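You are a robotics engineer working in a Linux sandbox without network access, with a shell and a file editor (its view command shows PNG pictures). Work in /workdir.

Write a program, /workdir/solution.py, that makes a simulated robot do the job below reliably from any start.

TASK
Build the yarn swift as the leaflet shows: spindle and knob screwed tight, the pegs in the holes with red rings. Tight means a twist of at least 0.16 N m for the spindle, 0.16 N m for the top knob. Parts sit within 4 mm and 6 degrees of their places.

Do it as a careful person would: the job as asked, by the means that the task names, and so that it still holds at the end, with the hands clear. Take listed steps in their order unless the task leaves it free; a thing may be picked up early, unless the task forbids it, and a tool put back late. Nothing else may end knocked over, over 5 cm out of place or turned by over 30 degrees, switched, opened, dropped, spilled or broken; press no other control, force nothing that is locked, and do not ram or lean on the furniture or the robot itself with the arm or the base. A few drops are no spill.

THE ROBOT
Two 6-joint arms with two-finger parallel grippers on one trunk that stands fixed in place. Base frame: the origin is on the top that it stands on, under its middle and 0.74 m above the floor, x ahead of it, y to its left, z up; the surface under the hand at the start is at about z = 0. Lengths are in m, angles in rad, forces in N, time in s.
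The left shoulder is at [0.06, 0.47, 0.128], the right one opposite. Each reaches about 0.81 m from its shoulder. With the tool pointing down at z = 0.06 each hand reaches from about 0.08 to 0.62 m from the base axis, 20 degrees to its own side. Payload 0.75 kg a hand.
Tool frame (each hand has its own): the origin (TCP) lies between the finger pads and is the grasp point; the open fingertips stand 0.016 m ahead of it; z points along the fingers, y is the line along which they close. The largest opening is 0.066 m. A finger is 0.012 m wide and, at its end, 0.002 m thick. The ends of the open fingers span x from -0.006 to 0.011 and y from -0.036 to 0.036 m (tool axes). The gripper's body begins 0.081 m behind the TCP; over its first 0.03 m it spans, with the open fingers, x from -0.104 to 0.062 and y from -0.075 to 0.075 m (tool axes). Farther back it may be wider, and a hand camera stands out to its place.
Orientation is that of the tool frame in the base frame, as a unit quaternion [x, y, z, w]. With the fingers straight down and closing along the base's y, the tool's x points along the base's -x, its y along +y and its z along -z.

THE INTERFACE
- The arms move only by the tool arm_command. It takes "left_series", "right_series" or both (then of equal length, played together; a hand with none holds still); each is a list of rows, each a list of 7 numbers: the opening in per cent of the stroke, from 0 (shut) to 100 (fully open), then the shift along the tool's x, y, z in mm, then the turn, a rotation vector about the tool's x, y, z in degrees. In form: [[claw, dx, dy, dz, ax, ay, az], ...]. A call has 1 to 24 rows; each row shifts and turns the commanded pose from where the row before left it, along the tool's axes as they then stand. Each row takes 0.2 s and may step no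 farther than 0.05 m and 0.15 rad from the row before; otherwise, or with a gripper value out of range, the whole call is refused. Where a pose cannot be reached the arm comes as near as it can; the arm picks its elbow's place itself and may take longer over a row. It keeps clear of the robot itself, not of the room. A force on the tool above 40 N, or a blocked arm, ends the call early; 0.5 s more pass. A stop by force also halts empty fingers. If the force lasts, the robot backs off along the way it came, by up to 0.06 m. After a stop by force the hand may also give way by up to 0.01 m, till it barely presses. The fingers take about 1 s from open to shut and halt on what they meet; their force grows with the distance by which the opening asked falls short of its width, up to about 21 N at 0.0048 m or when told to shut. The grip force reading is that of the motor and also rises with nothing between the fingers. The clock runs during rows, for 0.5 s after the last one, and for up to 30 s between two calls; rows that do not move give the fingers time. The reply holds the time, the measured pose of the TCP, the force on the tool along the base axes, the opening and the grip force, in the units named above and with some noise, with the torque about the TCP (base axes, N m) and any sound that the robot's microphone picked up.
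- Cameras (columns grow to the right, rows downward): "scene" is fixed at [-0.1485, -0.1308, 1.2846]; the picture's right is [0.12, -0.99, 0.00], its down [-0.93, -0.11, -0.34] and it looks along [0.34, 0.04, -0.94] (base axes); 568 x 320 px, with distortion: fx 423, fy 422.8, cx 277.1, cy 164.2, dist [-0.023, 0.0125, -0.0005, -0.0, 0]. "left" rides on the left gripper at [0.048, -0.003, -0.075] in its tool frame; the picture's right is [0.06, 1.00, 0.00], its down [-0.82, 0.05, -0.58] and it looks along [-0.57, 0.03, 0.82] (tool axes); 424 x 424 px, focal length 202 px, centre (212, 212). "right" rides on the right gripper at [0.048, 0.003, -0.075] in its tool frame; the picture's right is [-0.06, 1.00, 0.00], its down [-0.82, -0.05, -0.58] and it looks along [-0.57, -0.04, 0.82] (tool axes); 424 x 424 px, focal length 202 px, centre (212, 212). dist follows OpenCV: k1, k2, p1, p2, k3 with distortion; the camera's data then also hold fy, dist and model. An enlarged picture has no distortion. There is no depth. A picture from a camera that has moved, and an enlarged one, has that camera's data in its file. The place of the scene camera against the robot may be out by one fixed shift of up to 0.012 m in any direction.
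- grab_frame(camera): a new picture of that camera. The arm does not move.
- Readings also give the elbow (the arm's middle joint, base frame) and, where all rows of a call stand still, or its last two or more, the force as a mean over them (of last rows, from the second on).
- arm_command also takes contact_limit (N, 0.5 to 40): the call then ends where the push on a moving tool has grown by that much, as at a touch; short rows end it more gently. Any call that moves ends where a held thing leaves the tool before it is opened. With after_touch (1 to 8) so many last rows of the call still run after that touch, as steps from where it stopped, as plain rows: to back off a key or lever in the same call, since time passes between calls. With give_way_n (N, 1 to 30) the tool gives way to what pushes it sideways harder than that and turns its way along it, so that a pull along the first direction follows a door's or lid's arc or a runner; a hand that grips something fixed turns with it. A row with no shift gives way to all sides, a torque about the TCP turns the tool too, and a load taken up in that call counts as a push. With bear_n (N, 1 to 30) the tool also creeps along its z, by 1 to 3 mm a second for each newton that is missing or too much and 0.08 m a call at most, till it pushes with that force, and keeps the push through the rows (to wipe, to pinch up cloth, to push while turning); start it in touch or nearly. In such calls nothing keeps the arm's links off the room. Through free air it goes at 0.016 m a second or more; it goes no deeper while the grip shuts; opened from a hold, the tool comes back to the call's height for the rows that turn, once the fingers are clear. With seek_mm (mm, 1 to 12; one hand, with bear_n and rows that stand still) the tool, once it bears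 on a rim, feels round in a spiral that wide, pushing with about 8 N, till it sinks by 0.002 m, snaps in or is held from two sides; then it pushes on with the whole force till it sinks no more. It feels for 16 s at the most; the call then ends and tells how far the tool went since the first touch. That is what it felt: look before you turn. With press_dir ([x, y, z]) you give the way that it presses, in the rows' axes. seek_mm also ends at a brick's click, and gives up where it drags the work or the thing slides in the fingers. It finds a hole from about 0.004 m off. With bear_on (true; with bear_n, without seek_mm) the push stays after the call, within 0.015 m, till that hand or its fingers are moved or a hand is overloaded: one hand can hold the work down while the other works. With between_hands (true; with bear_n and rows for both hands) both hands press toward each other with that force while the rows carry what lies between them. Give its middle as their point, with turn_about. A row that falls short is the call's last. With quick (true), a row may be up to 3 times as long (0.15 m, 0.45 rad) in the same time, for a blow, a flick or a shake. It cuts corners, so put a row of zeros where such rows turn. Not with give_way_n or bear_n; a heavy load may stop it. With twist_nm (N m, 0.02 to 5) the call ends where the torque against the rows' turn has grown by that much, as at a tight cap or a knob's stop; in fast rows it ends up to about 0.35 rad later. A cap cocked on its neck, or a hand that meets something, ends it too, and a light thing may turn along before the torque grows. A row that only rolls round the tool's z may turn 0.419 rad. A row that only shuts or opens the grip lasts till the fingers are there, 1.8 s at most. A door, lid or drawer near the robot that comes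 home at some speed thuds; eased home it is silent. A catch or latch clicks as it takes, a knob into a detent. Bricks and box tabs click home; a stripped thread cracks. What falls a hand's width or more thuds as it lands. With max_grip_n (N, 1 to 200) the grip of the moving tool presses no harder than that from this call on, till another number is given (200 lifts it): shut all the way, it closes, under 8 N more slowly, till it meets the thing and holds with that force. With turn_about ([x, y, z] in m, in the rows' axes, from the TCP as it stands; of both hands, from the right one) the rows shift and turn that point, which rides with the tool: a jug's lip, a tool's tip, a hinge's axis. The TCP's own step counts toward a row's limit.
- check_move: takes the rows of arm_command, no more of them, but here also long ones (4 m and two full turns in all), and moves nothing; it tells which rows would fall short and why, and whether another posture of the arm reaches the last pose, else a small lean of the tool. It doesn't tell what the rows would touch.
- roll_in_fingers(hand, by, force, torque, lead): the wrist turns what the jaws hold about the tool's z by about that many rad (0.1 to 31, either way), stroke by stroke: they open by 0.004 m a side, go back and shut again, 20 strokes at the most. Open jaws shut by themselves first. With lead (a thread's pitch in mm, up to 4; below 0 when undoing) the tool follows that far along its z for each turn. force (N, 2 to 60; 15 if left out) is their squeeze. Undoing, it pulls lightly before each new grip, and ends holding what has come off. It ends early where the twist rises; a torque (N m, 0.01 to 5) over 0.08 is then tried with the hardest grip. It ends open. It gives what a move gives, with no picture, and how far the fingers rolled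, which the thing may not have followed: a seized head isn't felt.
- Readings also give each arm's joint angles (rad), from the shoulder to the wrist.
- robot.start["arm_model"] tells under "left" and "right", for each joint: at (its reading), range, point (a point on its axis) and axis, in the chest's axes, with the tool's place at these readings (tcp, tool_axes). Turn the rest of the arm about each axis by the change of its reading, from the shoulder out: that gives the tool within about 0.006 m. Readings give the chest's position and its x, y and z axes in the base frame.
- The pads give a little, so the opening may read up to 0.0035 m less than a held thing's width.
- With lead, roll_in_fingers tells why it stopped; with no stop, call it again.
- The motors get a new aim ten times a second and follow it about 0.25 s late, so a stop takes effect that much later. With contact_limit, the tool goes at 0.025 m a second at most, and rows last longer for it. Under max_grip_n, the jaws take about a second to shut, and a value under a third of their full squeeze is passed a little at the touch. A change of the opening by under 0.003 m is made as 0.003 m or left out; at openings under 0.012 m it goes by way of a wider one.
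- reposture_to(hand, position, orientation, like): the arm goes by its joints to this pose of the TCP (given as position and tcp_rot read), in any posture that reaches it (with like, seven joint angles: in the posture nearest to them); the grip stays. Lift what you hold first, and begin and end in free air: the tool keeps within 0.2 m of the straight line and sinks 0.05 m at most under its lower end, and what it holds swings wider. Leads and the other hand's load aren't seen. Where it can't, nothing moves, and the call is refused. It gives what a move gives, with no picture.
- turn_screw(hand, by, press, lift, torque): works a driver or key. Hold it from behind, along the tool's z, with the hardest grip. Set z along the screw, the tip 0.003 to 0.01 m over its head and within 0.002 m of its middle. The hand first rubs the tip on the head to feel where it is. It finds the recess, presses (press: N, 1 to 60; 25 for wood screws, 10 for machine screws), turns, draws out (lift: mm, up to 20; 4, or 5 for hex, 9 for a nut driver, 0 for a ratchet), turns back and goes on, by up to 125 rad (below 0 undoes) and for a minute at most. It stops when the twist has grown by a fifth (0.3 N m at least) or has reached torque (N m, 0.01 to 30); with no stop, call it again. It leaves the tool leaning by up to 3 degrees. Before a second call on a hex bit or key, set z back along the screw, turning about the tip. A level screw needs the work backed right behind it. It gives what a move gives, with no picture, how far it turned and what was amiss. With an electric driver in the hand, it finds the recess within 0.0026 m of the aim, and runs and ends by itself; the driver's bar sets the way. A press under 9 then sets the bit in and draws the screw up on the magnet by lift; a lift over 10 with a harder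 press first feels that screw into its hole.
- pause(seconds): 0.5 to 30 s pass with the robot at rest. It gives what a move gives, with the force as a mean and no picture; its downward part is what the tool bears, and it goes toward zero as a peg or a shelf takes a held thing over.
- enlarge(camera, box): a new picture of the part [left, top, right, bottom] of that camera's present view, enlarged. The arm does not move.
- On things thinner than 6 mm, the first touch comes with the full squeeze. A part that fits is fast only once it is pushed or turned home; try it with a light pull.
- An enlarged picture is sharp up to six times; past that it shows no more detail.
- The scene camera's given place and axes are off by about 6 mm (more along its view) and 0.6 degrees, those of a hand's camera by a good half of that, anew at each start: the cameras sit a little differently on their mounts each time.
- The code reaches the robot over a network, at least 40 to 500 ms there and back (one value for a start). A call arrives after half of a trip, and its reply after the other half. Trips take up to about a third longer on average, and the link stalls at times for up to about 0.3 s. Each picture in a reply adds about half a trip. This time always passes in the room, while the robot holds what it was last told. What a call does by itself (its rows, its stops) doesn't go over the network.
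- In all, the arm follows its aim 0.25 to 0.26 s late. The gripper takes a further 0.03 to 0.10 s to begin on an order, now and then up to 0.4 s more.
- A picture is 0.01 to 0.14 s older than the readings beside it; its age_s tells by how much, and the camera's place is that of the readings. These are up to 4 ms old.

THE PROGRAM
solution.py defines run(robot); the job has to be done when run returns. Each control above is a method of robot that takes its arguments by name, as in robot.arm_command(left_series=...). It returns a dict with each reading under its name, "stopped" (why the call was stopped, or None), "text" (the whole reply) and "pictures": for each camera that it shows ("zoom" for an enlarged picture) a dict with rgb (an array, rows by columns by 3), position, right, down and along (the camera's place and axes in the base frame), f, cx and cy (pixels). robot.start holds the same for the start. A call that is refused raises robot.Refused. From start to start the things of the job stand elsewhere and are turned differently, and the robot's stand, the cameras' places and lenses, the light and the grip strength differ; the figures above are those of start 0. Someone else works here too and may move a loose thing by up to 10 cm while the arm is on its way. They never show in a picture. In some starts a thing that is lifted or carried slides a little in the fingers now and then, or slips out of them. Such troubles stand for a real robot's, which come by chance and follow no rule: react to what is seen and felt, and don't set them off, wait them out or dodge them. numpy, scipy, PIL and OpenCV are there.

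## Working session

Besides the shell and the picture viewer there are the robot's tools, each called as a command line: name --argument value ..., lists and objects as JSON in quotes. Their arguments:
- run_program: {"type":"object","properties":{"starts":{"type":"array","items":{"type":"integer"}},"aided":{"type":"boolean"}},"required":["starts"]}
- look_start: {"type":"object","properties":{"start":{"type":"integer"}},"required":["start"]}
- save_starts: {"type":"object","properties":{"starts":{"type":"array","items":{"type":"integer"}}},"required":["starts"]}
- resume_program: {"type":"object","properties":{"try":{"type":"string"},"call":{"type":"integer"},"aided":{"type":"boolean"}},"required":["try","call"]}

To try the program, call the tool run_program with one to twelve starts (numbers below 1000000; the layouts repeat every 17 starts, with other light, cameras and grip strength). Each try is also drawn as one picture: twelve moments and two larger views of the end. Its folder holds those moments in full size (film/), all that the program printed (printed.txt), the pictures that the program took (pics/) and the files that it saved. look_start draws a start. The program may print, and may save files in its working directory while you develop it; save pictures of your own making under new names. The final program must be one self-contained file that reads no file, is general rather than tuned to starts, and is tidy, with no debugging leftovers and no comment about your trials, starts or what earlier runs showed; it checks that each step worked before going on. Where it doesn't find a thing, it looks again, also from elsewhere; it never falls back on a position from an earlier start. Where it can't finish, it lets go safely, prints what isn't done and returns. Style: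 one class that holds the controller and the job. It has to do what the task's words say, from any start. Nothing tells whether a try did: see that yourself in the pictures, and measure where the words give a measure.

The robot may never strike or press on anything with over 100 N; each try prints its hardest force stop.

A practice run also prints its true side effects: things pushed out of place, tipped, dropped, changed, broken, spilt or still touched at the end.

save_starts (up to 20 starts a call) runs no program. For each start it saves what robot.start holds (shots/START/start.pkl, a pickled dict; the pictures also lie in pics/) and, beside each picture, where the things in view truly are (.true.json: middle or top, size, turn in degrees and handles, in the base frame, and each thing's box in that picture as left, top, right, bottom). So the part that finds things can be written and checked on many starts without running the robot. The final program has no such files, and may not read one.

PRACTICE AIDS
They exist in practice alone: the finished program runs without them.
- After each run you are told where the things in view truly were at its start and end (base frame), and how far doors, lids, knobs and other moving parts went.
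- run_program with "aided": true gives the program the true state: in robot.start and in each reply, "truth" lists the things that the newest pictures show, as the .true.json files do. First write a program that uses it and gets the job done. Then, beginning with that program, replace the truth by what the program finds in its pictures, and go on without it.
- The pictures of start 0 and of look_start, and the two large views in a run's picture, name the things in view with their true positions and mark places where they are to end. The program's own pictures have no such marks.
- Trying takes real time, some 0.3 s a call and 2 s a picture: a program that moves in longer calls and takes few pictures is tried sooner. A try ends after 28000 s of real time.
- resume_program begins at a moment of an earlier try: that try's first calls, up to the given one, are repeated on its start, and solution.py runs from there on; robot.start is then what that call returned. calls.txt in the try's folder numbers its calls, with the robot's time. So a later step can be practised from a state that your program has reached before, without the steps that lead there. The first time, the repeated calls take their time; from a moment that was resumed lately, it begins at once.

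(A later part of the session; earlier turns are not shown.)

run_program --starts '[18,19,21,24,26,27,28,30,31,32,33,22]'

```text
start 18: the program ran to its end; ended at 159 s after 103 calls; force stops 0; side effects: none; picture: runs/021_start18/film.png
truly, at the start (base frame, m): swift foot middle [0.269, -0.144, 0.017], turned -108.0 degrees; thick washer middle [0.099, -0.085, 0.004], turned 175.0 degrees; pale arm middle [0.426, -0.11, 0.021], turned -93.0 degrees; dark arm middle [0.488, -0.342, 0.016], turned 91.0 degrees; yarn peg middle [0.297, 0.117, 0.061], turned 99.0 degrees; yarn peg middle [0.313, 0.018, 0.061], turned 99.0 degrees; yarn peg middle [0.258, -0.303, 0.061], turned 114.0 degrees; yarn peg middle [0.298, -0.395, 0.061], turned 114.0 degrees; spindle middle [0.406, 0.176, 0.015], turned 12.0 degrees; top knob middle [0.37, -0.432, 0.012], turned 13.0 degrees; spindle rack middle [0.305, 0.068, 0.012], turned -81.0 degrees; peg holder middle [0.278, -0.349, 0.012], turned -66.0 degrees; arm rest middle [0.458, -0.111, 0.006], turned -93.0 degrees; leaflet middle [0.632, -0.157, 0.133], turned -92.0 degrees; lid frame middle [0.413, 0.455, 0.015], turned -90.0 degrees; frame rest middle [0.413, 0.455, 0.005], turned -90.0 degrees
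truly, at the end (base frame, m): swift foot middle [0.269, -0.144, 0.017], turned -108.0 degrees; thick washer middle [0.099, -0.085, 0.004], turned 175.0 degrees; pale arm middle [0.426, -0.11, 0.021], turned -93.0 degrees; dark arm middle [0.488, -0.342, 0.016], turned 91.0 degrees; yarn peg middle [0.297, 0.117, 0.061], turned 99.0 degrees; yarn peg middle [0.313, 0.018, 0.061], turned 99.0 degrees; yarn peg middle [0.258, -0.303, 0.061], turned 114.0 degrees; yarn peg middle [0.298, -0.395, 0.061], turned 114.0 degrees; spindle middle [0.406, 0.176, 0.015], turned 12.0 degrees; peg holder middle [0.278, -0.349, 0.012], turned -66.0 degrees; iris middle [0.298, 0.53, 0.006], turned 90.0 degrees; eye white middle [0.298, 0.429, 0.006], turned -90.0 degrees; lid frame middle [0.413, 0.455, 0.015], turned -90.0 degrees; frame rest middle [0.413, 0.455, 0.005], turned -90.0 degrees; arm rest middle [0.458, -0.111, 0.006], turned -93.0 degrees; oval plate middle [0.346, 0.73, 0.026], turned -90.0 degrees

start 19: the program ran to its end; ended at 160 s after 101 calls; force stops 0; side effects: none; picture: runs/021_start19/film.png
truly, at the start (base frame, m): swift foot middle [0.221, -0.179, 0.017], turned -176.0 degrees; thick washer middle [0.439, 0.036, 0.004], turned -97.0 degrees; pale arm middle [0.412, -0.023, 0.015], turned 85.0 degrees; dark arm middle [0.503, -0.112, 0.021], turned -93.0 degrees; yarn peg middle [0.288, 0.047, 0.061], turned 107.0 degrees; yarn peg middle [0.317, -0.049, 0.061], turned 107.0 degrees; yarn peg middle [0.34, -0.317, 0.061], turned 74.0 degrees; yarn peg middle [0.314, -0.413, 0.061], turned 74.0 degrees; spindle middle [0.308, 0.179, 0.015], turned -179.0 degrees; top knob middle [0.415, -0.489, 0.012], turned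 30.0 degrees; spindle rack middle [0.303, -0.001, 0.012], turned -73.0 degrees; peg holder middle [0.327, -0.365, 0.012], turned -106.0 degrees; arm rest middle [0.471, -0.11, 0.006], turned -93.0 degrees; leaflet middle [0.649, -0.146, 0.133], turned -91.0 degrees
truly, at the end (base frame, m): swift foot middle [0.221, -0.179, 0.017], turned -176.0 degrees; thick washer middle [0.439, 0.036, 0.004], turned -97.0 degrees; pale arm middle [0.412, -0.023, 0.015], turned 85.0 degrees; dark arm middle [0.503, -0.112, 0.021], turned -93.0 degrees; yarn peg middle [0.288, 0.047, 0.061], turned 107.0 degrees; yarn peg middle [0.317, -0.049, 0.061], turned 107.0 degrees; yarn peg middle [0.34, -0.317, 0.061], turned 74.0 degrees; yarn peg middle [0.314, -0.413, 0.061], turned 74.0 degrees; spindle middle [0.308, 0.179, 0.015], turned -179.0 degrees; top knob middle [0.415, -0.489, 0.012], turned 30.0 degrees; peg holder middle [0.327, -0.365, 0.012], turned -106.0 degrees; iris middle [0.298, 0.53, 0.006], turned 90.0 degrees; arm rest middle [0.471, -0.11, 0.006], turned -93.0 degrees; eye white middle [0.298, 0.429, 0.006], turned -90.0 degrees; lid frame middle [0.413, 0.455, 0.015], turned -90.0 degrees; frame rest middle [0.413, 0.455, 0.005], turned -90.0 degrees

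start 21: the program ran to its end; ended at 175 s after 104 calls; force stops 0; side effects: none; picture: runs/021_start21/film.png
truly, at the start (base frame, m): swift foot middle [0.196, -0.141, 0.017], turned 34.0 degrees; thick washer middle [0.399, 0.0, 0.004], turned -165.0 degrees; pale arm middle [0.335, -0.15, 0.021], turned -90.0 degrees; dark arm middle [0.399, -0.15, 0.021], turned -90.0 degrees; yarn peg middle [0.141, 0.115, 0.061], turned 95.0 degrees; yarn peg middle [0.15, 0.016, 0.061], turned 95.0 degrees; yarn peg middle [0.243, -0.313, 0.061], turned 100.0 degrees; yarn peg middle [0.261, -0.411, 0.061], turned 100.0 degrees; spindle middle [0.317, 0.138, 0.015], turned -80.0 degrees; top knob middle [0.143, -0.305, 0.012], turned -96.0 degrees; spindle rack middle [0.146, 0.066, 0.012], turned -85.0 degrees; arm rest middle [0.367, -0.15, 0.006], turned -90.0 degrees; leaflet middle [0.536, -0.162, 0.133], turned -92.0 degrees; peg holder middle [0.252, -0.362, 0.012], turned -80.0 degrees
truly, at the end (base frame, m): swift foot middle [0.196, -0.141, 0.017], turned 34.0 degrees; thick washer middle [0.399, 0.0, 0.004], turned -165.0 degrees; pale arm middle [0.335, -0.15, 0.021], turned -90.0 degrees; dark arm middle [0.399, -0.15, 0.021], turned -90.0 degrees; yarn peg middle [0.141, 0.115, 0.061], turned 95.0 degrees; yarn peg middle [0.15, 0.016, 0.061], turned 95.0 degrees; yarn peg middle [0.243, -0.313, 0.061], turned 100.0 degrees; yarn peg middle [0.261, -0.411, 0.061], turned 100.0 degrees; spindle middle [0.317, 0.138, 0.015], turned -80.0 degrees; top knob middle [0.143, -0.305, 0.012], turned -96.0 degrees; peg holder middle [0.252, -0.362, 0.012], turned -80.0 degrees; arm rest middle [0.367, -0.15, 0.006], turned -90.0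 degrees; lid frame middle [0.313, 0.455, 0.015], turned -90.0 degrees; iris middle [0.198, 0.53, 0.006], turned 90.0 degrees; frame rest middle [0.313, 0.455, 0.005], turned -90.0 degrees; eye white middle [0.198, 0.429, 0.006], turned -90.0 degrees

start 24: the program ran to its end; ended at 171 s after 103 calls; force stops 0; side effects: none; picture: runs/021_start24/film.png
truly, at the start (base frame, m): swift foot middle [0.188, -0.125, 0.017], turned 165.0 degrees; thick washer middle [0.279, 0.287, 0.004], turned 112.0 degrees; pale arm middle [0.399, -0.111, 0.021], turned -91.0 degrees; dark arm middle [0.462, -0.112, 0.021], turned -91.0 degrees; yarn peg middle [0.287, 0.157, 0.061], turned 106.0 degrees; yarn peg middle [0.315, 0.061, 0.061], turned 106.0 degrees; yarn peg middle [0.303, -0.291, 0.061], turned 95.0 degrees; yarn peg middle [0.311, -0.391, 0.061], turned 95.0 degrees; spindle middle [0.3, 0.002, 0.015], turned -9.0 degrees; top knob middle [0.223, -0.329, 0.012], turned 34.0 degrees; spindle rack middle [0.301, 0.109, 0.012], turned -74.0 degrees; arm rest middle [0.43, -0.111, 0.006], turned -91.0 degrees; peg holder middle [0.307, -0.341, 0.012], turned -85.0 degrees; leaflet middle [0.595, -0.1, 0.133], turned -90.0 degrees
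truly, at the end (base frame, m): swift foot middle [0.188, -0.125, 0.017], turned 165.0 degrees; thick washer middle [0.279, 0.287, 0.004], turned 112.0 degrees; pale arm middle [0.399, -0.111, 0.021], turned -91.0 degrees; dark arm middle [0.462, -0.112, 0.021], turned -91.0 degrees; yarn peg middle [0.287, 0.157, 0.061], turned 106.0 degrees; yarn peg middle [0.315, 0.061, 0.061], turned 106.0 degrees; yarn peg middle [0.303, -0.291, 0.061], turned 95.0 degrees; yarn peg middle [0.311, -0.391, 0.061], turned 95.0 degrees; spindle middle [0.3, 0.002, 0.015], turned -9.0 degrees; top knob middle [0.223, -0.329, 0.012], turned 34.0 degrees; peg holder middle [0.307, -0.341, 0.012], turned -85.0 degrees; iris middle [0.248, 0.58, 0.006], turned 90.0 degrees; eye white middle [0.248, 0.479, 0.006], turned -90.0 degrees; lid frame middle [0.363, 0.505, 0.015], turned -90.0 degrees; frame rest middle [0.363, 0.505, 0.005], turned -90.0 degrees; arm rest middle [0.43, -0.111, 0.006], turned -91.0 degrees

start 26: the program ran to its end; ended at 154 s after 101 calls; force stops 0; side effects: none; picture: runs/021_start26/film.png
truly, at the start (base frame, m): swift foot middle [0.169, -0.121, 0.017], turned -70.0 degrees; thick washer middle [0.11, 0.23, 0.004], turned -90.0 degrees; pale arm middle [0.307, -0.168, 0.021], turned -91.0 degrees; dark arm middle [0.371, -0.169, 0.021], turned -91.0 degrees; yarn peg middle [0.203, 0.209, 0.061], turned 94.0 degrees; yarn peg middle [0.21, 0.109, 0.061], turned 94.0 degrees; yarn peg middle [0.148, -0.297, 0.061], turned 109.0 degrees; yarn peg middle [0.181, -0.391, 0.061], turned 109.0 degrees; spindle middle [0.253, 0.219, 0.015], turned 81.0 degrees; top knob middle [0.294, -0.416, 0.012], turned 128.0 degrees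; arm rest middle [0.339, -0.169, 0.006], turned -91.0 degrees; leaflet middle [0.544, -0.207, 0.133], turned -88.0 degrees; spindle rack middle [0.206, 0.159, 0.012], turned -86.0 degrees; peg holder middle [0.165, -0.344, 0.012], turned -71.0 degrees
truly, at the end (base frame, m): swift foot middle [0.169, -0.121, 0.017], turned -70.0 degrees; thick washer middle [0.11, 0.23, 0.004], turned -90.0 degrees; pale arm middle [0.307, -0.168, 0.021], turned -91.0 degrees; dark arm middle [0.371, -0.169, 0.021], turned -91.0 degrees; yarn peg middle [0.203, 0.209, 0.061], turned 94.0 degrees; yarn peg middle [0.21, 0.109, 0.061], turned 94.0 degrees; yarn peg middle [0.148, -0.297, 0.061], turned 109.0 degrees; yarn peg middle [0.181, -0.391, 0.061], turned 109.0 degrees; spindle middle [0.253, 0.219, 0.015], turned 81.0 degrees; top knob middle [0.294, -0.416, 0.012], turned 128.0 degrees; peg holder middle [0.165, -0.344, 0.012], turned -71.0 degrees; arm rest middle [0.339, -0.169, 0.006], turned -91.0 degrees; lid frame middle [0.313, 0.505, 0.015], turned -90.0 degrees; frame rest middle [0.313, 0.505, 0.005], turned -90.0 degrees; iris middle [0.198, 0.58, 0.006], turned 90.0 degrees; eye white middle [0.198, 0.479, 0.006], turned -90.0 degrees

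start 27: the program ran to its end; ended at 192 s after 102 calls; force stops 0; side effects: none; picture: runs/021_start27/film.png
truly, at the start (base frame, m): swift foot middle [0.162, -0.055, 0.017], turned -73.0 degrees; thick washer middle [0.373, 0.206, 0.004], turned 163.0 degrees; pale arm middle [0.339, -0.043, 0.021], turned -91.0 degrees; dark arm middle [0.403, -0.044, 0.021], turned -91.0 degrees; yarn peg middle [0.251, 0.214, 0.061], turned 96.0 degrees; yarn peg middle [0.263, 0.114, 0.061], turned 96.0 degrees; yarn peg middle [0.231, -0.236, 0.061], turned 85.0 degrees; yarn peg middle [0.223, -0.336, 0.061], turned 85.0 degrees; spindle middle [0.195, 0.235, 0.015], turned 137.0 degrees; top knob middle [0.084, -0.265, 0.012], turned -113.0 degrees; spindle rack middle [0.257, 0.164, 0.012], turned -84.0 degrees; arm rest middle [0.371, -0.044, 0.006], turned -91.0 degrees; leaflet middle [0.541, -0.053, 0.133], turned -89.0 degrees; peg holder middle [0.227, -0.286, 0.012], turned -95.0 degrees
truly, at the end (base frame, m): swift foot middle [0.162, -0.055, 0.017], turned -73.0 degrees; thick washer middle [0.373, 0.206, 0.004], turned 163.0 degrees; pale arm middle [0.339, -0.043, 0.021], turned -91.0 degrees; dark arm middle [0.403, -0.044, 0.021], turned -91.0 degrees; yarn peg middle [0.251, 0.214, 0.061], turned 96.0 degrees; yarn peg middle [0.263, 0.114, 0.061], turned 96.0 degrees; yarn peg middle [0.231, -0.236, 0.061], turned 85.0 degrees; yarn peg middle [0.223, -0.336, 0.061], turned 85.0 degrees; spindle middle [0.195, 0.235, 0.015], turned 137.0 degrees; top knob middle [0.084, -0.265, 0.012], turned -113.0 degrees; peg holder middle [0.227, -0.286, 0.012], turned -95.0 degrees; lid frame middle [0.313, 0.555, 0.015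], turned -90.0 degrees; frame rest middle [0.313, 0.555, 0.005], turned -90.0 degrees; eye white middle [0.198, 0.529, 0.006], turned -90.0 degrees; iris middle [0.198, 0.63, 0.006], turned 90.0 degrees; arm rest middle [0.371, -0.044, 0.006], turned -91.0 degrees

start 28: the program ran to its end; ended at 181 s after 101 calls; force stops 0; side effects: none; picture: runs/021_start28/film.png
truly, at the start (base frame, m): swift foot middle [0.207, -0.074, 0.017], turned 88.0 degrees; thick washer middle [0.439, 0.219, 0.004], turned 41.0 degrees; pale arm middle [0.43, -0.111, 0.021], turned -89.0 degrees; dark arm middle [0.508, -0.092, 0.021], turned -90.0 degrees; yarn peg middle [0.21, 0.207, 0.061], turned 103.0 degrees; yarn peg middle [0.233, 0.109, 0.061], turned 103.0 degrees; yarn peg middle [0.336, -0.164, 0.061], turned 89.0 degrees; yarn peg middle [0.335, -0.264, 0.061], turned 89.0 degrees; spindle middle [0.19, 0.058, 0.015], turned 127.0 degrees; top knob middle [0.229, -0.219, 0.012], turned 134.0 degrees; peg holder middle [0.335, -0.214, 0.012], turned -91.0 degrees; spindle rack middle [0.221, 0.158, 0.012], turned -77.0 degrees; arm rest middle [0.475, -0.068, 0.006], turned -90.0 degrees; leaflet middle [0.648, -0.062, 0.133], turned -91.0 degrees
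truly, at the end (base frame, m): swift foot middle [0.207, -0.074, 0.017], turned 88.0 degrees; thick washer middle [0.439, 0.219, 0.004], turned 41.0 degrees; pale arm middle [0.43, -0.111, 0.021], turned -89.0 degrees; dark arm middle [0.508, -0.092, 0.021], turned -90.0 degrees; yarn peg middle [0.21, 0.207, 0.061], turned 103.0 degrees; yarn peg middle [0.233, 0.109, 0.061], turned 103.0 degrees; yarn peg middle [0.336, -0.164, 0.061], turned 89.0 degrees; yarn peg middle [0.335, -0.264, 0.061], turned 89.0 degrees; spindle middle [0.19, 0.058, 0.015], turned 127.0 degrees; top knob middle [0.229, -0.219, 0.012], turned 134.0 degrees; peg holder middle [0.335, -0.214, 0.012], turned -91.0 degrees; arm rest middle [0.475, -0.068, 0.006], turned -90.0 degrees; eye white middle [0.298, 0.529, 0.006], turned -90.0 degrees; iris middle [0.298, 0.63, 0.006], turned 90.0 degrees; lid frame middle [0.413, 0.555, 0.015], turned -90.0 degrees; frame rest middle [0.413, 0.555, 0.005], turned -90.0 degrees

start 30: the program ran to its end; ended at 160 s after 102 calls; force stops 0; side effects: none; picture: runs/021_start30/film.png
truly, at the start (base frame, m): swift foot middle [0.292, -0.251, 0.017], turned -69.0 degrees; thick washer middle [0.182, 0.088, 0.004], turned 117.0 degrees; pale arm middle [0.431, -0.257, 0.021], turned -93.0 degrees; dark arm middle [0.495, -0.26, 0.021], turned -93.0 degrees; yarn peg middle [0.311, 0.041, 0.061], turned 77.0 degrees; yarn peg middle [0.289, -0.056, 0.061], turned 77.0 degrees; yarn peg middle [0.296, -0.415, 0.061], turned 77.0 degrees; yarn peg middle [0.274, -0.513, 0.061], turned 77.0 degrees; spindle middle [0.241, -0.052, 0.02], turned 177.0 degrees; top knob middle [0.189, -0.568, 0.012], turned -117.0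 degrees; spindle rack middle [0.3, -0.008, 0.012], turned -103.0 degrees; peg holder middle [0.285, -0.464, 0.012], turned -103.0 degrees; arm rest middle [0.463, -0.258, 0.006], turned -93.0 degrees; eye white middle [0.298, 0.329, 0.006], turned -90.0 degrees; lid frame middle [0.413, 0.355, 0.015], turned -90.0 degrees; frame rest middle [0.413, 0.355, 0.005], turned -90.0 degrees
truly, at the end (base frame, m): swift foot middle [0.292, -0.251, 0.017], turned -69.0 degrees; thick washer middle [0.182, 0.088, 0.004], turned 117.0 degrees; pale arm middle [0.431, -0.257, 0.021], turned -93.0 degrees; dark arm middle [0.495, -0.26, 0.021], turned -93.0 degrees; yarn peg middle [0.311, 0.041, 0.061], turned 77.0 degrees; yarn peg middle [0.289, -0.056, 0.061], turned 77.0 degrees; yarn peg middle [0.296, -0.415, 0.061], turned 77.0 degrees; yarn peg middle [0.274, -0.513, 0.061], turned 77.0 degrees; spindle middle [0.241, -0.052, 0.02], turned 177.0 degrees; top knob middle [0.189, -0.568, 0.012], turned -117.0 degrees; peg holder middle [0.285, -0.464, 0.012], turned -103.0 degrees; arm rest middle [0.463, -0.258, 0.006], turned -93.0 degrees; oval plate middle [0.346, 0.63, 0.026], turned -90.0 degrees; iris middle [0.298, 0.43, 0.006], turned 90.0 degrees; eye white middle [0.298, 0.329, 0.006], turned -90.0 degrees; lid frame middle [0.413, 0.355, 0.015], turned -90.0 degrees

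start 31: the program ran to its end; ended at 169 s after 102 calls; force stops 0; side effects: none; picture: runs/021_start31/film.png
truly, at the start (base frame, m): swift foot middle [0.196, -0.1, 0.017], turned -76.0 degrees; thick washer middle [0.474, 0.216, 0.004], turned 180.0 degrees; pale arm middle [0.369, -0.12, 0.021], turned -87.0 degrees; dark arm middle [0.47, -0.046, 0.015], turned -87.0 degrees; yarn peg middle [0.288, 0.16, 0.061], turned 90.0 degrees; yarn peg middle [0.288, 0.06, 0.061], turned 90.0 degrees; yarn peg middle [0.293, -0.276, 0.061], turned 90.0 degrees; yarn peg middle [0.292, -0.376, 0.061], turned 90.0 degrees; spindle middle [0.214, 0.082, 0.015], turned -153.0 degrees; top knob middle [0.082, -0.237, 0.012], turned -12.0 degrees; spindle rack middle [0.288, 0.11, 0.012], turned -90.0 degrees; peg holder middle [0.293, -0.326, 0.012], turned -90.0 degrees; arm rest middle [0.401, -0.118, 0.006], turned -87.0 degrees; leaflet middle [0.596, -0.104, 0.133], turned -89.0 degrees; eye white middle [0.248, 0.479, 0.006], turned -90.0 degrees
truly, at the end (base frame, m): swift foot middle [0.196, -0.1, 0.017], turned -76.0 degrees; thick washer middle [0.474, 0.216, 0.004], turned 180.0 degrees; pale arm middle [0.369, -0.12, 0.021], turned -87.0 degrees; dark arm middle [0.47, -0.046, 0.015], turned -87.0 degrees; yarn peg middle [0.288, 0.16, 0.061], turned 90.0 degrees; yarn peg middle [0.288, 0.06, 0.061], turned 90.0 degrees; yarn peg middle [0.293, -0.276, 0.061], turned 90.0 degrees; yarn peg middle [0.292, -0.376, 0.061], turned 90.0 degrees; spindle middle [0.214, 0.082, 0.015], turned -153.0 degrees; top knob middle [0.082, -0.237, 0.012], turned -12.0 degrees; peg holder middle [0.293, -0.326, 0.012], turned -90.0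 degrees; arm rest middle [0.401, -0.118, 0.006], turned -87.0 degrees; iris middle [0.248, 0.58, 0.006], turned 90.0 degrees; lid frame middle [0.363, 0.505, 0.015], turned -90.0 degrees; eye white middle [0.248, 0.479, 0.006], turned -90.0 degrees; frame rest middle [0.363, 0.505, 0.005], turned -90.0 degrees

start 32: the program ran to its end; ended at 161 s after 102 calls; force stops 0; side effects: none; picture: runs/021_start32/film.png
truly, at the start (base frame, m): swift foot middle [0.243, -0.271, 0.017], turned -157.0 degrees; thick washer middle [0.304, 0.178, 0.004], turned 71.0 degrees; pale arm middle [0.428, -0.31, 0.021], turned -98.0 degrees; dark arm middle [0.491, -0.318, 0.021], turned -98.0 degrees; yarn peg middle [0.237, 0.016, 0.061], turned 112.0 degrees; yarn peg middle [0.274, -0.077, 0.061], turned 112.0 degrees; yarn peg middle [0.316, -0.429, 0.061], turned 86.0 degrees; yarn peg middle [0.309, -0.528, 0.061], turned 86.0 degrees; spindle middle [0.415, 0.131, 0.015], turned 2.0 degrees; top knob middle [0.19, -0.589, 0.012], turned -79.0 degrees; peg holder middle [0.312, -0.479, 0.012], turned -94.0 degrees; lid frame middle [0.413, 0.355, 0.015], turned -90.0 degrees; iris middle [0.298, 0.43, 0.006], turned 90.0 degrees; thumb nut middle [0.503, 0.46, 0.006], turned 90.0 degrees; frame rest middle [0.413, 0.355, 0.005], turned -90.0 degrees; thumb nut middle [0.503, 0.4, 0.006], turned 90.0 degrees
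truly, at the end (base frame, m): swift foot middle [0.243, -0.271, 0.017], turned -157.0 degrees; thick washer middle [0.304, 0.178, 0.004], turned 71.0 degrees; pale arm middle [0.428, -0.31, 0.021], turned -98.0 degrees; dark arm middle [0.491, -0.318, 0.021], turned -98.0 degrees; yarn peg middle [0.237, 0.016, 0.061], turned 112.0 degrees; yarn peg middle [0.274, -0.077, 0.061], turned 112.0 degrees; yarn peg middle [0.316, -0.429, 0.061], turned 86.0 degrees; yarn peg middle [0.309, -0.528, 0.061], turned 86.0 degrees; spindle middle [0.415, 0.131, 0.015], turned 2.0 degrees; peg holder middle [0.312, -0.479, 0.012], turned -94.0 degrees; arm rest middle [0.46, -0.314, 0.006], turned -98.0 degrees; oval plate middle [0.346, 0.63, 0.026], turned -90.0 degrees; iris middle [0.298, 0.43, 0.006], turned 90.0 degrees; leaflet middle [0.645, -0.25, 0.133], turned -90.0 degrees; eye white middle [0.298, 0.329, 0.006], turned -90.0 degrees; lid frame middle [0.413, 0.355, 0.015], turned -90.0 degrees

start 33: the program ran to its end; ended at 158 s after 101 calls; force stops 0; side effects: none; picture: runs/021_start33/film.png
truly, at the start (base frame, m): swift foot middle [0.23, -0.111, 0.017], turned -1.0 degrees; thick washer middle [0.378, 0.288, 0.004], turned 28.0 degrees; pale arm middle [0.375, -0.098, 0.021], turned -94.0 degrees; dark arm middle [0.429, -0.048, 0.021], turned -95.0 degrees; yarn peg middle [0.289, 0.116, 0.061], turned 83.0 degrees; yarn peg middle [0.276, 0.017, 0.061], turned 83.0 degrees; yarn peg middle [0.235, -0.251, 0.061], turned 101.0 degrees; yarn peg middle [0.254, -0.349, 0.061], turned 101.0 degrees; spindle middle [0.181, 0.137, 0.015], turned 11.0 degrees; top knob middle [0.258, -0.431, 0.012], turned 75.0 degrees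; spindle rack middle [0.283, 0.066, 0.012], turned -97.0 degrees; peg holder middle [0.244, -0.3, 0.012], turned -79.0 degrees; arm rest middle [0.407, -0.101, 0.006], turned -94.0 degrees; leaflet middle [0.589, -0.107, 0.133], turned -92.0 degrees
truly, at the end (base frame, m): swift foot middle [0.23, -0.111, 0.017], turned -1.0 degrees; thick washer middle [0.378, 0.288, 0.004], turned 28.0 degrees; pale arm middle [0.375, -0.098, 0.021], turned -94.0 degrees; dark arm middle [0.429, -0.048, 0.021], turned -95.0 degrees; yarn peg middle [0.289, 0.116, 0.061], turned 83.0 degrees; yarn peg middle [0.276, 0.017, 0.061], turned 83.0 degrees; yarn peg middle [0.235, -0.251, 0.061], turned 101.0 degrees; yarn peg middle [0.254, -0.349, 0.061], turned 101.0 degrees; spindle middle [0.181, 0.137, 0.015], turned 11.0 degrees; top knob middle [0.258, -0.431, 0.012], turned 75.0 degrees; peg holder middle [0.244, -0.3, 0.012], turned -79.0 degrees; iris middle [0.248, 0.58, 0.006], turned 90.0 degrees; eye white middle [0.248, 0.479, 0.006], turned -90.0 degrees; lid frame middle [0.363, 0.505, 0.015], turned -90.0 degrees; frame rest middle [0.363, 0.505, 0.005], turned -90.0 degrees; arm rest middle [0.407, -0.101, 0.006], turned -94.0 degrees

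start 22: the program ran to its end; ended at 178 s after 103 calls; force stops 0; side effects: none; picture: runs/021_start22/film.png
truly, at the start (base frame, m): swift foot middle [0.27, -0.147, 0.017], turned -121.0 degrees; thick washer middle [0.247, 0.202, 0.004], turned -102.0 degrees; pale arm middle [0.449, -0.144, 0.021], turned -91.0 degrees; dark arm middle [0.513, -0.145, 0.021], turned -91.0 degrees; yarn peg middle [0.318, 0.115, 0.061], turned 104.0 degrees; yarn peg middle [0.342, 0.018, 0.061], turned 104.0 degrees; yarn peg middle [0.302, -0.34, 0.061], turned 80.0 degrees; yarn peg middle [0.285, -0.438, 0.061], turned 80.0 degrees; spindle middle [0.443, 0.182, 0.015], turned -88.0 degrees; top knob middle [0.18, -0.526, 0.012], turned 132.0 degrees; spindle rack middle [0.33, 0.066, 0.012], turned -76.0 degrees; arm rest middle [0.481, -0.144, 0.006], turned -91.0 degrees; peg holder middle [0.294, -0.389, 0.012], turned -100.0 degrees; leaflet middle [0.645, -0.15, 0.133], turned -90.0 degrees; eye white middle [0.298, 0.429, 0.006], turned -90.0 degrees; lid frame middle [0.413, 0.455, 0.015], turned -90.0 degrees
truly, at the end (base frame, m): swift foot middle [0.27, -0.147, 0.017], turned -121.0 degrees; thick washer middle [0.247, 0.202, 0.004], turned -102.0 degrees; pale arm middle [0.449, -0.144, 0.021], turned -91.0 degrees; dark arm middle [0.513, -0.145, 0.021], turned -91.0 degrees; yarn peg middle [0.318, 0.115, 0.061], turned 104.0 degrees; yarn peg middle [0.342, 0.018, 0.061], turned 104.0 degrees; yarn peg middle [0.302, -0.34, 0.061], turned 80.0 degrees; yarn peg middle [0.285, -0.438, 0.061], turned 80.0 degrees; spindle middle [0.443, 0.182, 0.015], turned -88.0 degrees; top knob middle [0.18, -0.526, 0.012], turned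 132.0 degrees; peg holder middle [0.294, -0.389, 0.012], turned -100.0 degrees; iris middle [0.298, 0.53, 0.006], turned 90.0 degrees; arm rest middle [0.481, -0.144, 0.006], turned -91.0 degrees; eye white middle [0.298, 0.429, 0.006], turned -90.0 degrees; lid frame middle [0.413, 0.455, 0.015], turned -90.0 degrees; frame rest middle [0.413, 0.455, 0.005], turned -90.0 degrees
```

```bash
cd /workdir; grep -h -A1 calibration runs/021_*/out.txt | cut -c1-110; grep -E "stop|no " runs/021_*/out.txt; du -sh runs; df -h . | tail -1
```

```text
96 calibration 29 5372 4464 [[-11.9  -5.1   7.3  30.2 -15.7  54.    2.    1.4   4.1   1.7  -4.   -1.6]
 [-40.3   7.   -0.4 107.8 -43.6   7.7   3.6  -0.8  -6.3   3.9   3.5   2.2]]
--
94 calibration 29 4506 3915 [[  7.9   0.9  -3.6 -51.9  21.8 -18.3  -3.9   0.   -0.7   0.6  -2.1  -1.4]
 [-11.    3.   -8.3   2.1 -18.9   5.5   2.7   1.9   2.2  -2.8   1.8   1.1]]
--
96 calibration 29 4547 3820 [[ 22.2   2.9  -4.  -38.8 -19.   37.    0.9   4.1  -0.5   5.    4.3   3.9]
 [ 13.5  -0.9   7.7 -21.1   0.7  27.1   0.1  -0.5   1.6  -3.1  -0.7   0.3]]
--
103 calibration 29 4787 4082 [[ -1.   -1.2  -4.6  17.5   5.5 -52.   -2.2  -0.5  -6.4   2.3   6.1   3.1]
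 [  8.8  -3.9   6.3  -8.8   8.5  50.3  -0.3  -3.9   1.5   4.7  -1.4   0.4]]
--
96 calibration 29 5660 4774 [[ -1.8   3.1   7.8 -15.5 -15.9 -27.8   1.1   1.3   5.1  -0.7   1.1  -0.2]
 [  3.5   8.3  -5.3 -28.1 -22.3   8.9  -0.3   1.2   0.3   2.3   7.    5.2]]
--
93 calibration 29 3031 2486 [[ -2.4   1.5   7.3  25.4 -49.3 -37.6  -5.5  -0.3   0.9   1.4  -0.2  -0.4]
 [ 22.3   7.    0.6 -36.    8.   51.8   3.7  -1.8   2.1   1.6  -7.4  -4.3]]
--
110 calibration 29 3722 3164 [[ -9.4  -0.5  -1.   52.7 -40.3  45.    3.6  -0.2   1.    1.1   0.9   1.4]
 [  3.1   0.2   7.9  19.1 -13.6  46.3   1.    1.6  -3.7   4.3  -0.1   1.1]]
--
108 calibration 29 5221 4523 [[ -5.9   0.8   2.   29.    1.6 -11.8  -2.9  -1.6  -2.7   2.1  -5.3  -3.7]
 [ -6.7   1.5   7.5  31.4   7.6  33.8   0.4   3.2   6.2   4.9   0.7   1.4]]
--
95 calibration 29 3494 2954 [[  1.7   0.1  -3.2 -45.6  49.  -61.4  -1.5   1.5   6.7   3.4   1.6  -0.4]
 [  3.6  -0.8  -1.7 -53.  -18.3 -28.   -1.9  -1.   -2.1  -4.3   2.    0.9]]
--
97 calibration 29 6583 5488 [[ -8.5   7.7   0.6  30.2  17.9  -9.9   0.6   2.9   5.1  -3.7  -0.3  -0.6]
 [ 34.    4.    1.4 -69.8  44.1 -13.2   0.9  -0.3  -2.6   8.    4.2   2.4]]
--
95 calibration 29 4539 3812 [[  9.6  -4.    1.1 -54.3  17.7 -78.6   2.2  -0.6  -5.2  -9.9   1.9  -1.1]
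 [-23.8   1.8  -7.1  25.9 -41.   -9.7   0.7  -0.9  -1.3   2.6  -2.   -1.8]]
--
96 calibration 29 7681 6485 [[-12.8  -7.1  10.3  30.1 -11.7 -26.8   0.5   0.6   6.5  -0.8   5.3   2.9]
 [-11.   -1.7   3.3  17.5 -25.  -25.   -2.6  -1.2  -5.7   6.1   2.6   1.5]]
881M	runs
/dev/vda        252G  2.3G   79G   3% /
```

```bash
cd /workdir; ls; ls src dev tools runs | head -100; wc -l src/*.py; cat src/a_geometry.py
```

```text
dev
pics
runs
shots
solution.py
src
start0
tools
view
dev:
__pycache__
base.py
cal2.py
design.py
fitmodel.py
ortho.py
sfm.py
swift.py
t1.py
track.py
truth.py
views.py

runs:
002_start0
003_start0
005_start0
005_start17
005_start6
006_start0
007_start0
008_start0
008_start17
009_start0
010_start0
011_start0
011_start6
012_start0
013_start0
014_start0
015_start0
016_start0
017_start0
018_start1
019_start0
020_start0
021_start18
021_start19
021_start21
021_start22
021_start24
021_start26
021_start27
021_start28
021_start30
021_start31
021_start32
021_start33

src:
a_geometry.py
b_shapes.py
c_vision.py
d_motion.py

tools:
build.sh
mont.py
plot.py
sheet.py
  181 src/a_geometry.py
   89 src/b_shapes.py
   51 src/c_vision.py
  316 src/d_motion.py
  637 total
"""Builds the yarn swift of the leaflet with two arms and their hand cameras.

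The arms first calibrate themselves from pictures of the table. Every part is
then found by its colour, measured by fitting its edges, picked with a planned
grip, measured again in the fingers and put in its place. Lengths are in m and
angles in rad; poses are 4 x 4 matrices.
"""
import itertools
import re
from types import SimpleNamespace as Record

import cv2
import numpy as np
from scipy.spatial.transform import Rotation

MM = 0.001
DEG = np.pi / 180
UP = np.array([0.0, 0.0, 1.0])
SIDES = {"right": -1, "left": 1}
OTHER = {"right": "left", "left": "right"}


# ---------------------------------------------------------------- geometry

def turn(axis, angle):
    """The pose that turns by angle about the x, y or z axis."""
    i, j = {"x": (1, 2), "y": (2, 0), "z": (0, 1)}[axis]
    pose = np.eye(4)
    pose[i, i] = pose[j, j] = np.cos(angle)
    pose[j, i] = np.sin(angle)
    pose[i, j] = -pose[j, i]
    return pose


def shift(x, y, z):
    pose = np.eye(4)
    pose[:3, 3] = x, y, z
    return pose


def nudge(step):
    """The pose of a shift and a rotation vector, six numbers in all."""
    pose = shift(*step[:3])
    pose[:3, :3] = Rotation.from_rotvec(step[3:]).as_matrix()
    return pose


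def step_of(pose):
    return np.r_[pose[:3, 3], Rotation.from_matrix(pose[:3, :3]).as_rotvec()]


def invert(pose):
    result = np.eye(4)
    result[:3, :3] = pose[:3, :3].T
    result[:3, 3] = -pose[:3, 3] @ pose[:3, :3]
    return result


def carry(pose, points):
    return np.asarray(points) @ pose[:3, :3].T + pose[:3, 3]


def unit(vectors):
    return vectors / (np.linalg.norm(vectors, axis=-1, keepdims=True) + 1e-12)


def pointing(point, yaw, pitch=0.0):
    """A tool pose that points down and leans by pitch toward the direction yaw."""
    return shift(*point) @ turn("z", yaw) @ turn("y", np.pi - pitch)


def yaw_of(pose):
    return np.arctan2(pose[1, 0], pose[0, 0])


def tilt_of(pose):
    return np.arccos(np.clip(pose[2, 2], -1, 1))


def block(pose, x, y, z, rounded=False):
    """An obstacle: a box with these spans in pose, or the upright cylinder in it."""
    low, high = np.array([x, y, z], float).T
    return invert(pose @ shift(*(low + high) / 2)), (high - low) / 2, rounded


def column(pose, radius, z):
    return block(pose, (-radius, radius), (-radius, radius), z, True)


def distances(blocks, points):
    """The signed distance of each point from the nearest of the blocks."""
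    frames, halves, rounded = (np.array(item) for item in zip(*blocks))
    local = np.abs(points @ frames[:, :3, :3].transpose(0, 2, 1) + frames[:, None, :3, 3])
    local[rounded, :, 0] = np.hypot(local[rounded, :, 0], local[rounded, :, 1])
    local[rounded, :, 1] = 0
    over = local - halves[:, None]
    outside = np.sqrt((np.maximum(over, 0) ** 2).sum(2))
    return (outside + np.minimum(over.max(2), 0)).min(0)


# --------------------------------------------------------------- the robot

UPPER_ARM, ELBOW_BEND, FOREARM, HAND = 0.3059, 0.1959, 0.3, 0.1997
FRICTION = np.array([7, 9, 6, 6, 5, 6]) * 1e-3  # how far each joint trails its command
FULL_GAP = 66 * MM
FINGERTIP = np.array([2.5, 0, 16]) * MM


def shoulder(hand):
    return np.array([0.06, 0.47 * SIDES[hand], 0.128])


def forward(hand, q):
    """The tool pose for heading, shoulder, elbow and the three wrist angles."""
    upper = shift(*shoulder(hand)) @ turn("z", q[0]) @ turn("y", q[1] + ELBOW_BEND)
    lower = upper @ shift(0, 0, UPPER_ARM) @ turn("y", q[2] - ELBOW_BEND)
    wrist = lower @ shift(0, 0, FOREARM) @ turn("z", q[3]) @ turn("y", q[4])
    return wrist @ turn("z", q[5]) @ shift(0, 0, HAND)


def joints_for(hand, pose):
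    """The joint angles with the elbow up; beyond reach, those of the stretched arm."""
    x, y, z = pose[:3, 3] - HAND * pose[:3, 2] - shoulder(hand)
    heading, out = np.arctan2(y, x), np.hypot(x, y)
    span = np.clip(np.hypot(out, z), 0.05, UPPER_ARM + FOREARM - 1e-6)
    lean = np.arctan2(out, z) - np.arccos((UPPER_ARM**2 + span**2 - FOREARM**2) / (2 * UPPER_ARM * span))
    bend = np.arccos((span**2 - UPPER_ARM**2 - FOREARM**2) / (2 * UPPER_ARM * FOREARM))
    wrist = (turn("z", heading) @ turn("y", lean + bend))[:3, :3].T @ pose[:3, :3]
    return np.array([heading, lean - ELBOW_BEND, bend + ELBOW_BEND, np.arctan2(wrist[1, 2], wrist[0, 2]),
                     np.arccos(np.clip(wrist[2, 2], -1, 1)), np.arctan2(wrist[2, 1], -wrist[2, 0])])


def joint_range(hand):
    """The part of the joints' ranges that is used; the trunk limits the inward heading."""
    heading = (-1.0, 1.32) if hand == "right" else (-1.32, 1.0)
    return np.array([heading, (-1.0, 1.17), (0.5, 2.85), (-2.6, 2.6), (0.2, 2.12), (-2.92, 2.92)]).T


def hand_balls():
    """Balls (x, y, z, radius) that cover one finger, and those that cover the hand's body."""
    finger = []
    for z, low, high, radius in ((14.5, -4, 9, 1.5), (10, -6, 10, 2.5), (5, -8, 11, 3.5), (-2, -11, 13, 5),
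                                 (-10, -15, 15, 7), (-20, -19, 17, 10), (-33, -26, 23, 12),
                                 (-48, -30, 28, 14), (-64, -30, 28, 14)):
        finger += [(x, radius, z, radius) for x in np.linspace(low + radius, high - radius, 3)]
    body = [(x, y, -87, 15) for x in (-21, -2, 17) for y in np.linspace(-62, 62, 7)]
    body += [(50, 0, -82, 17), (33, 0, -95, 15), (-45, 0, -115, 20)]
    body += [(x, y, z, 20) for x in (-94, -72) for y in (-9, 9) for z in (-111, -122)]
    body += [(-8, 0, -120, 33), (0, 0, -150, 40), (0, 0, -180, 42), (0, 0, -205, 42)]
    return np.array(finger) * MM, np.array(body) * MM


FINGER_BALLS, BODY_BALLS = hand_balls()
FINGERS = 2 * len(FINGER_BALLS)


def arm_balls(hand, q, gap):
    """Balls that cover the whole arm, the fingers first, and the tool pose."""
    tool = forward(hand, q)
    finger = FINGER_BALLS + [0, gap / 2, 0, 0]
    balls = np.vstack([finger, finger * [1, -1, 1, 1], BODY_BALLS])
    balls[:, :3] = carry(tool, balls[:, :3])
    elbow = shoulder(hand) + UPPER_ARM * (turn("z", q[0]) @ turn("y", q[1] + ELBOW_BEND))[:3, 2]
    wrist = tool[:3, 3] - HAND * tool[:3, 2]
    links = np.vstack([np.linspace(wrist, elbow, 8), np.linspace(elbow, shoulder(hand), 8)[1:4]])
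    return np.vstack([balls, np.c_[links, np.full(len(links), 0.042)]]), tool


def robot_blocks():
    """The camera post and the arms' bases."""
    blocks = [column(np.eye(4), 0.055, (0, 0.1)), column(np.eye(4), 0.03, (0, 1.0))]
    for hand in SIDES:
        base = shift(*shoulder(hand)[:2], 0)
        blocks += [column(base, 0.11, (0, 0.035)), column(base, 0.065, (0, 0.19))]
    return blocks


def ball_distance(first, second):
    """The least distance between two sets of balls."""
    square = (first[:, :3]**2).sum(1)[:, None] + (second[:, :3]**2).sum(1) - 2 * first[:, :3] @ second[:, :3].T
    return (np.sqrt(np.maximum(square, 0)) - first[:, 3:] - second[:, 3]).min()
```

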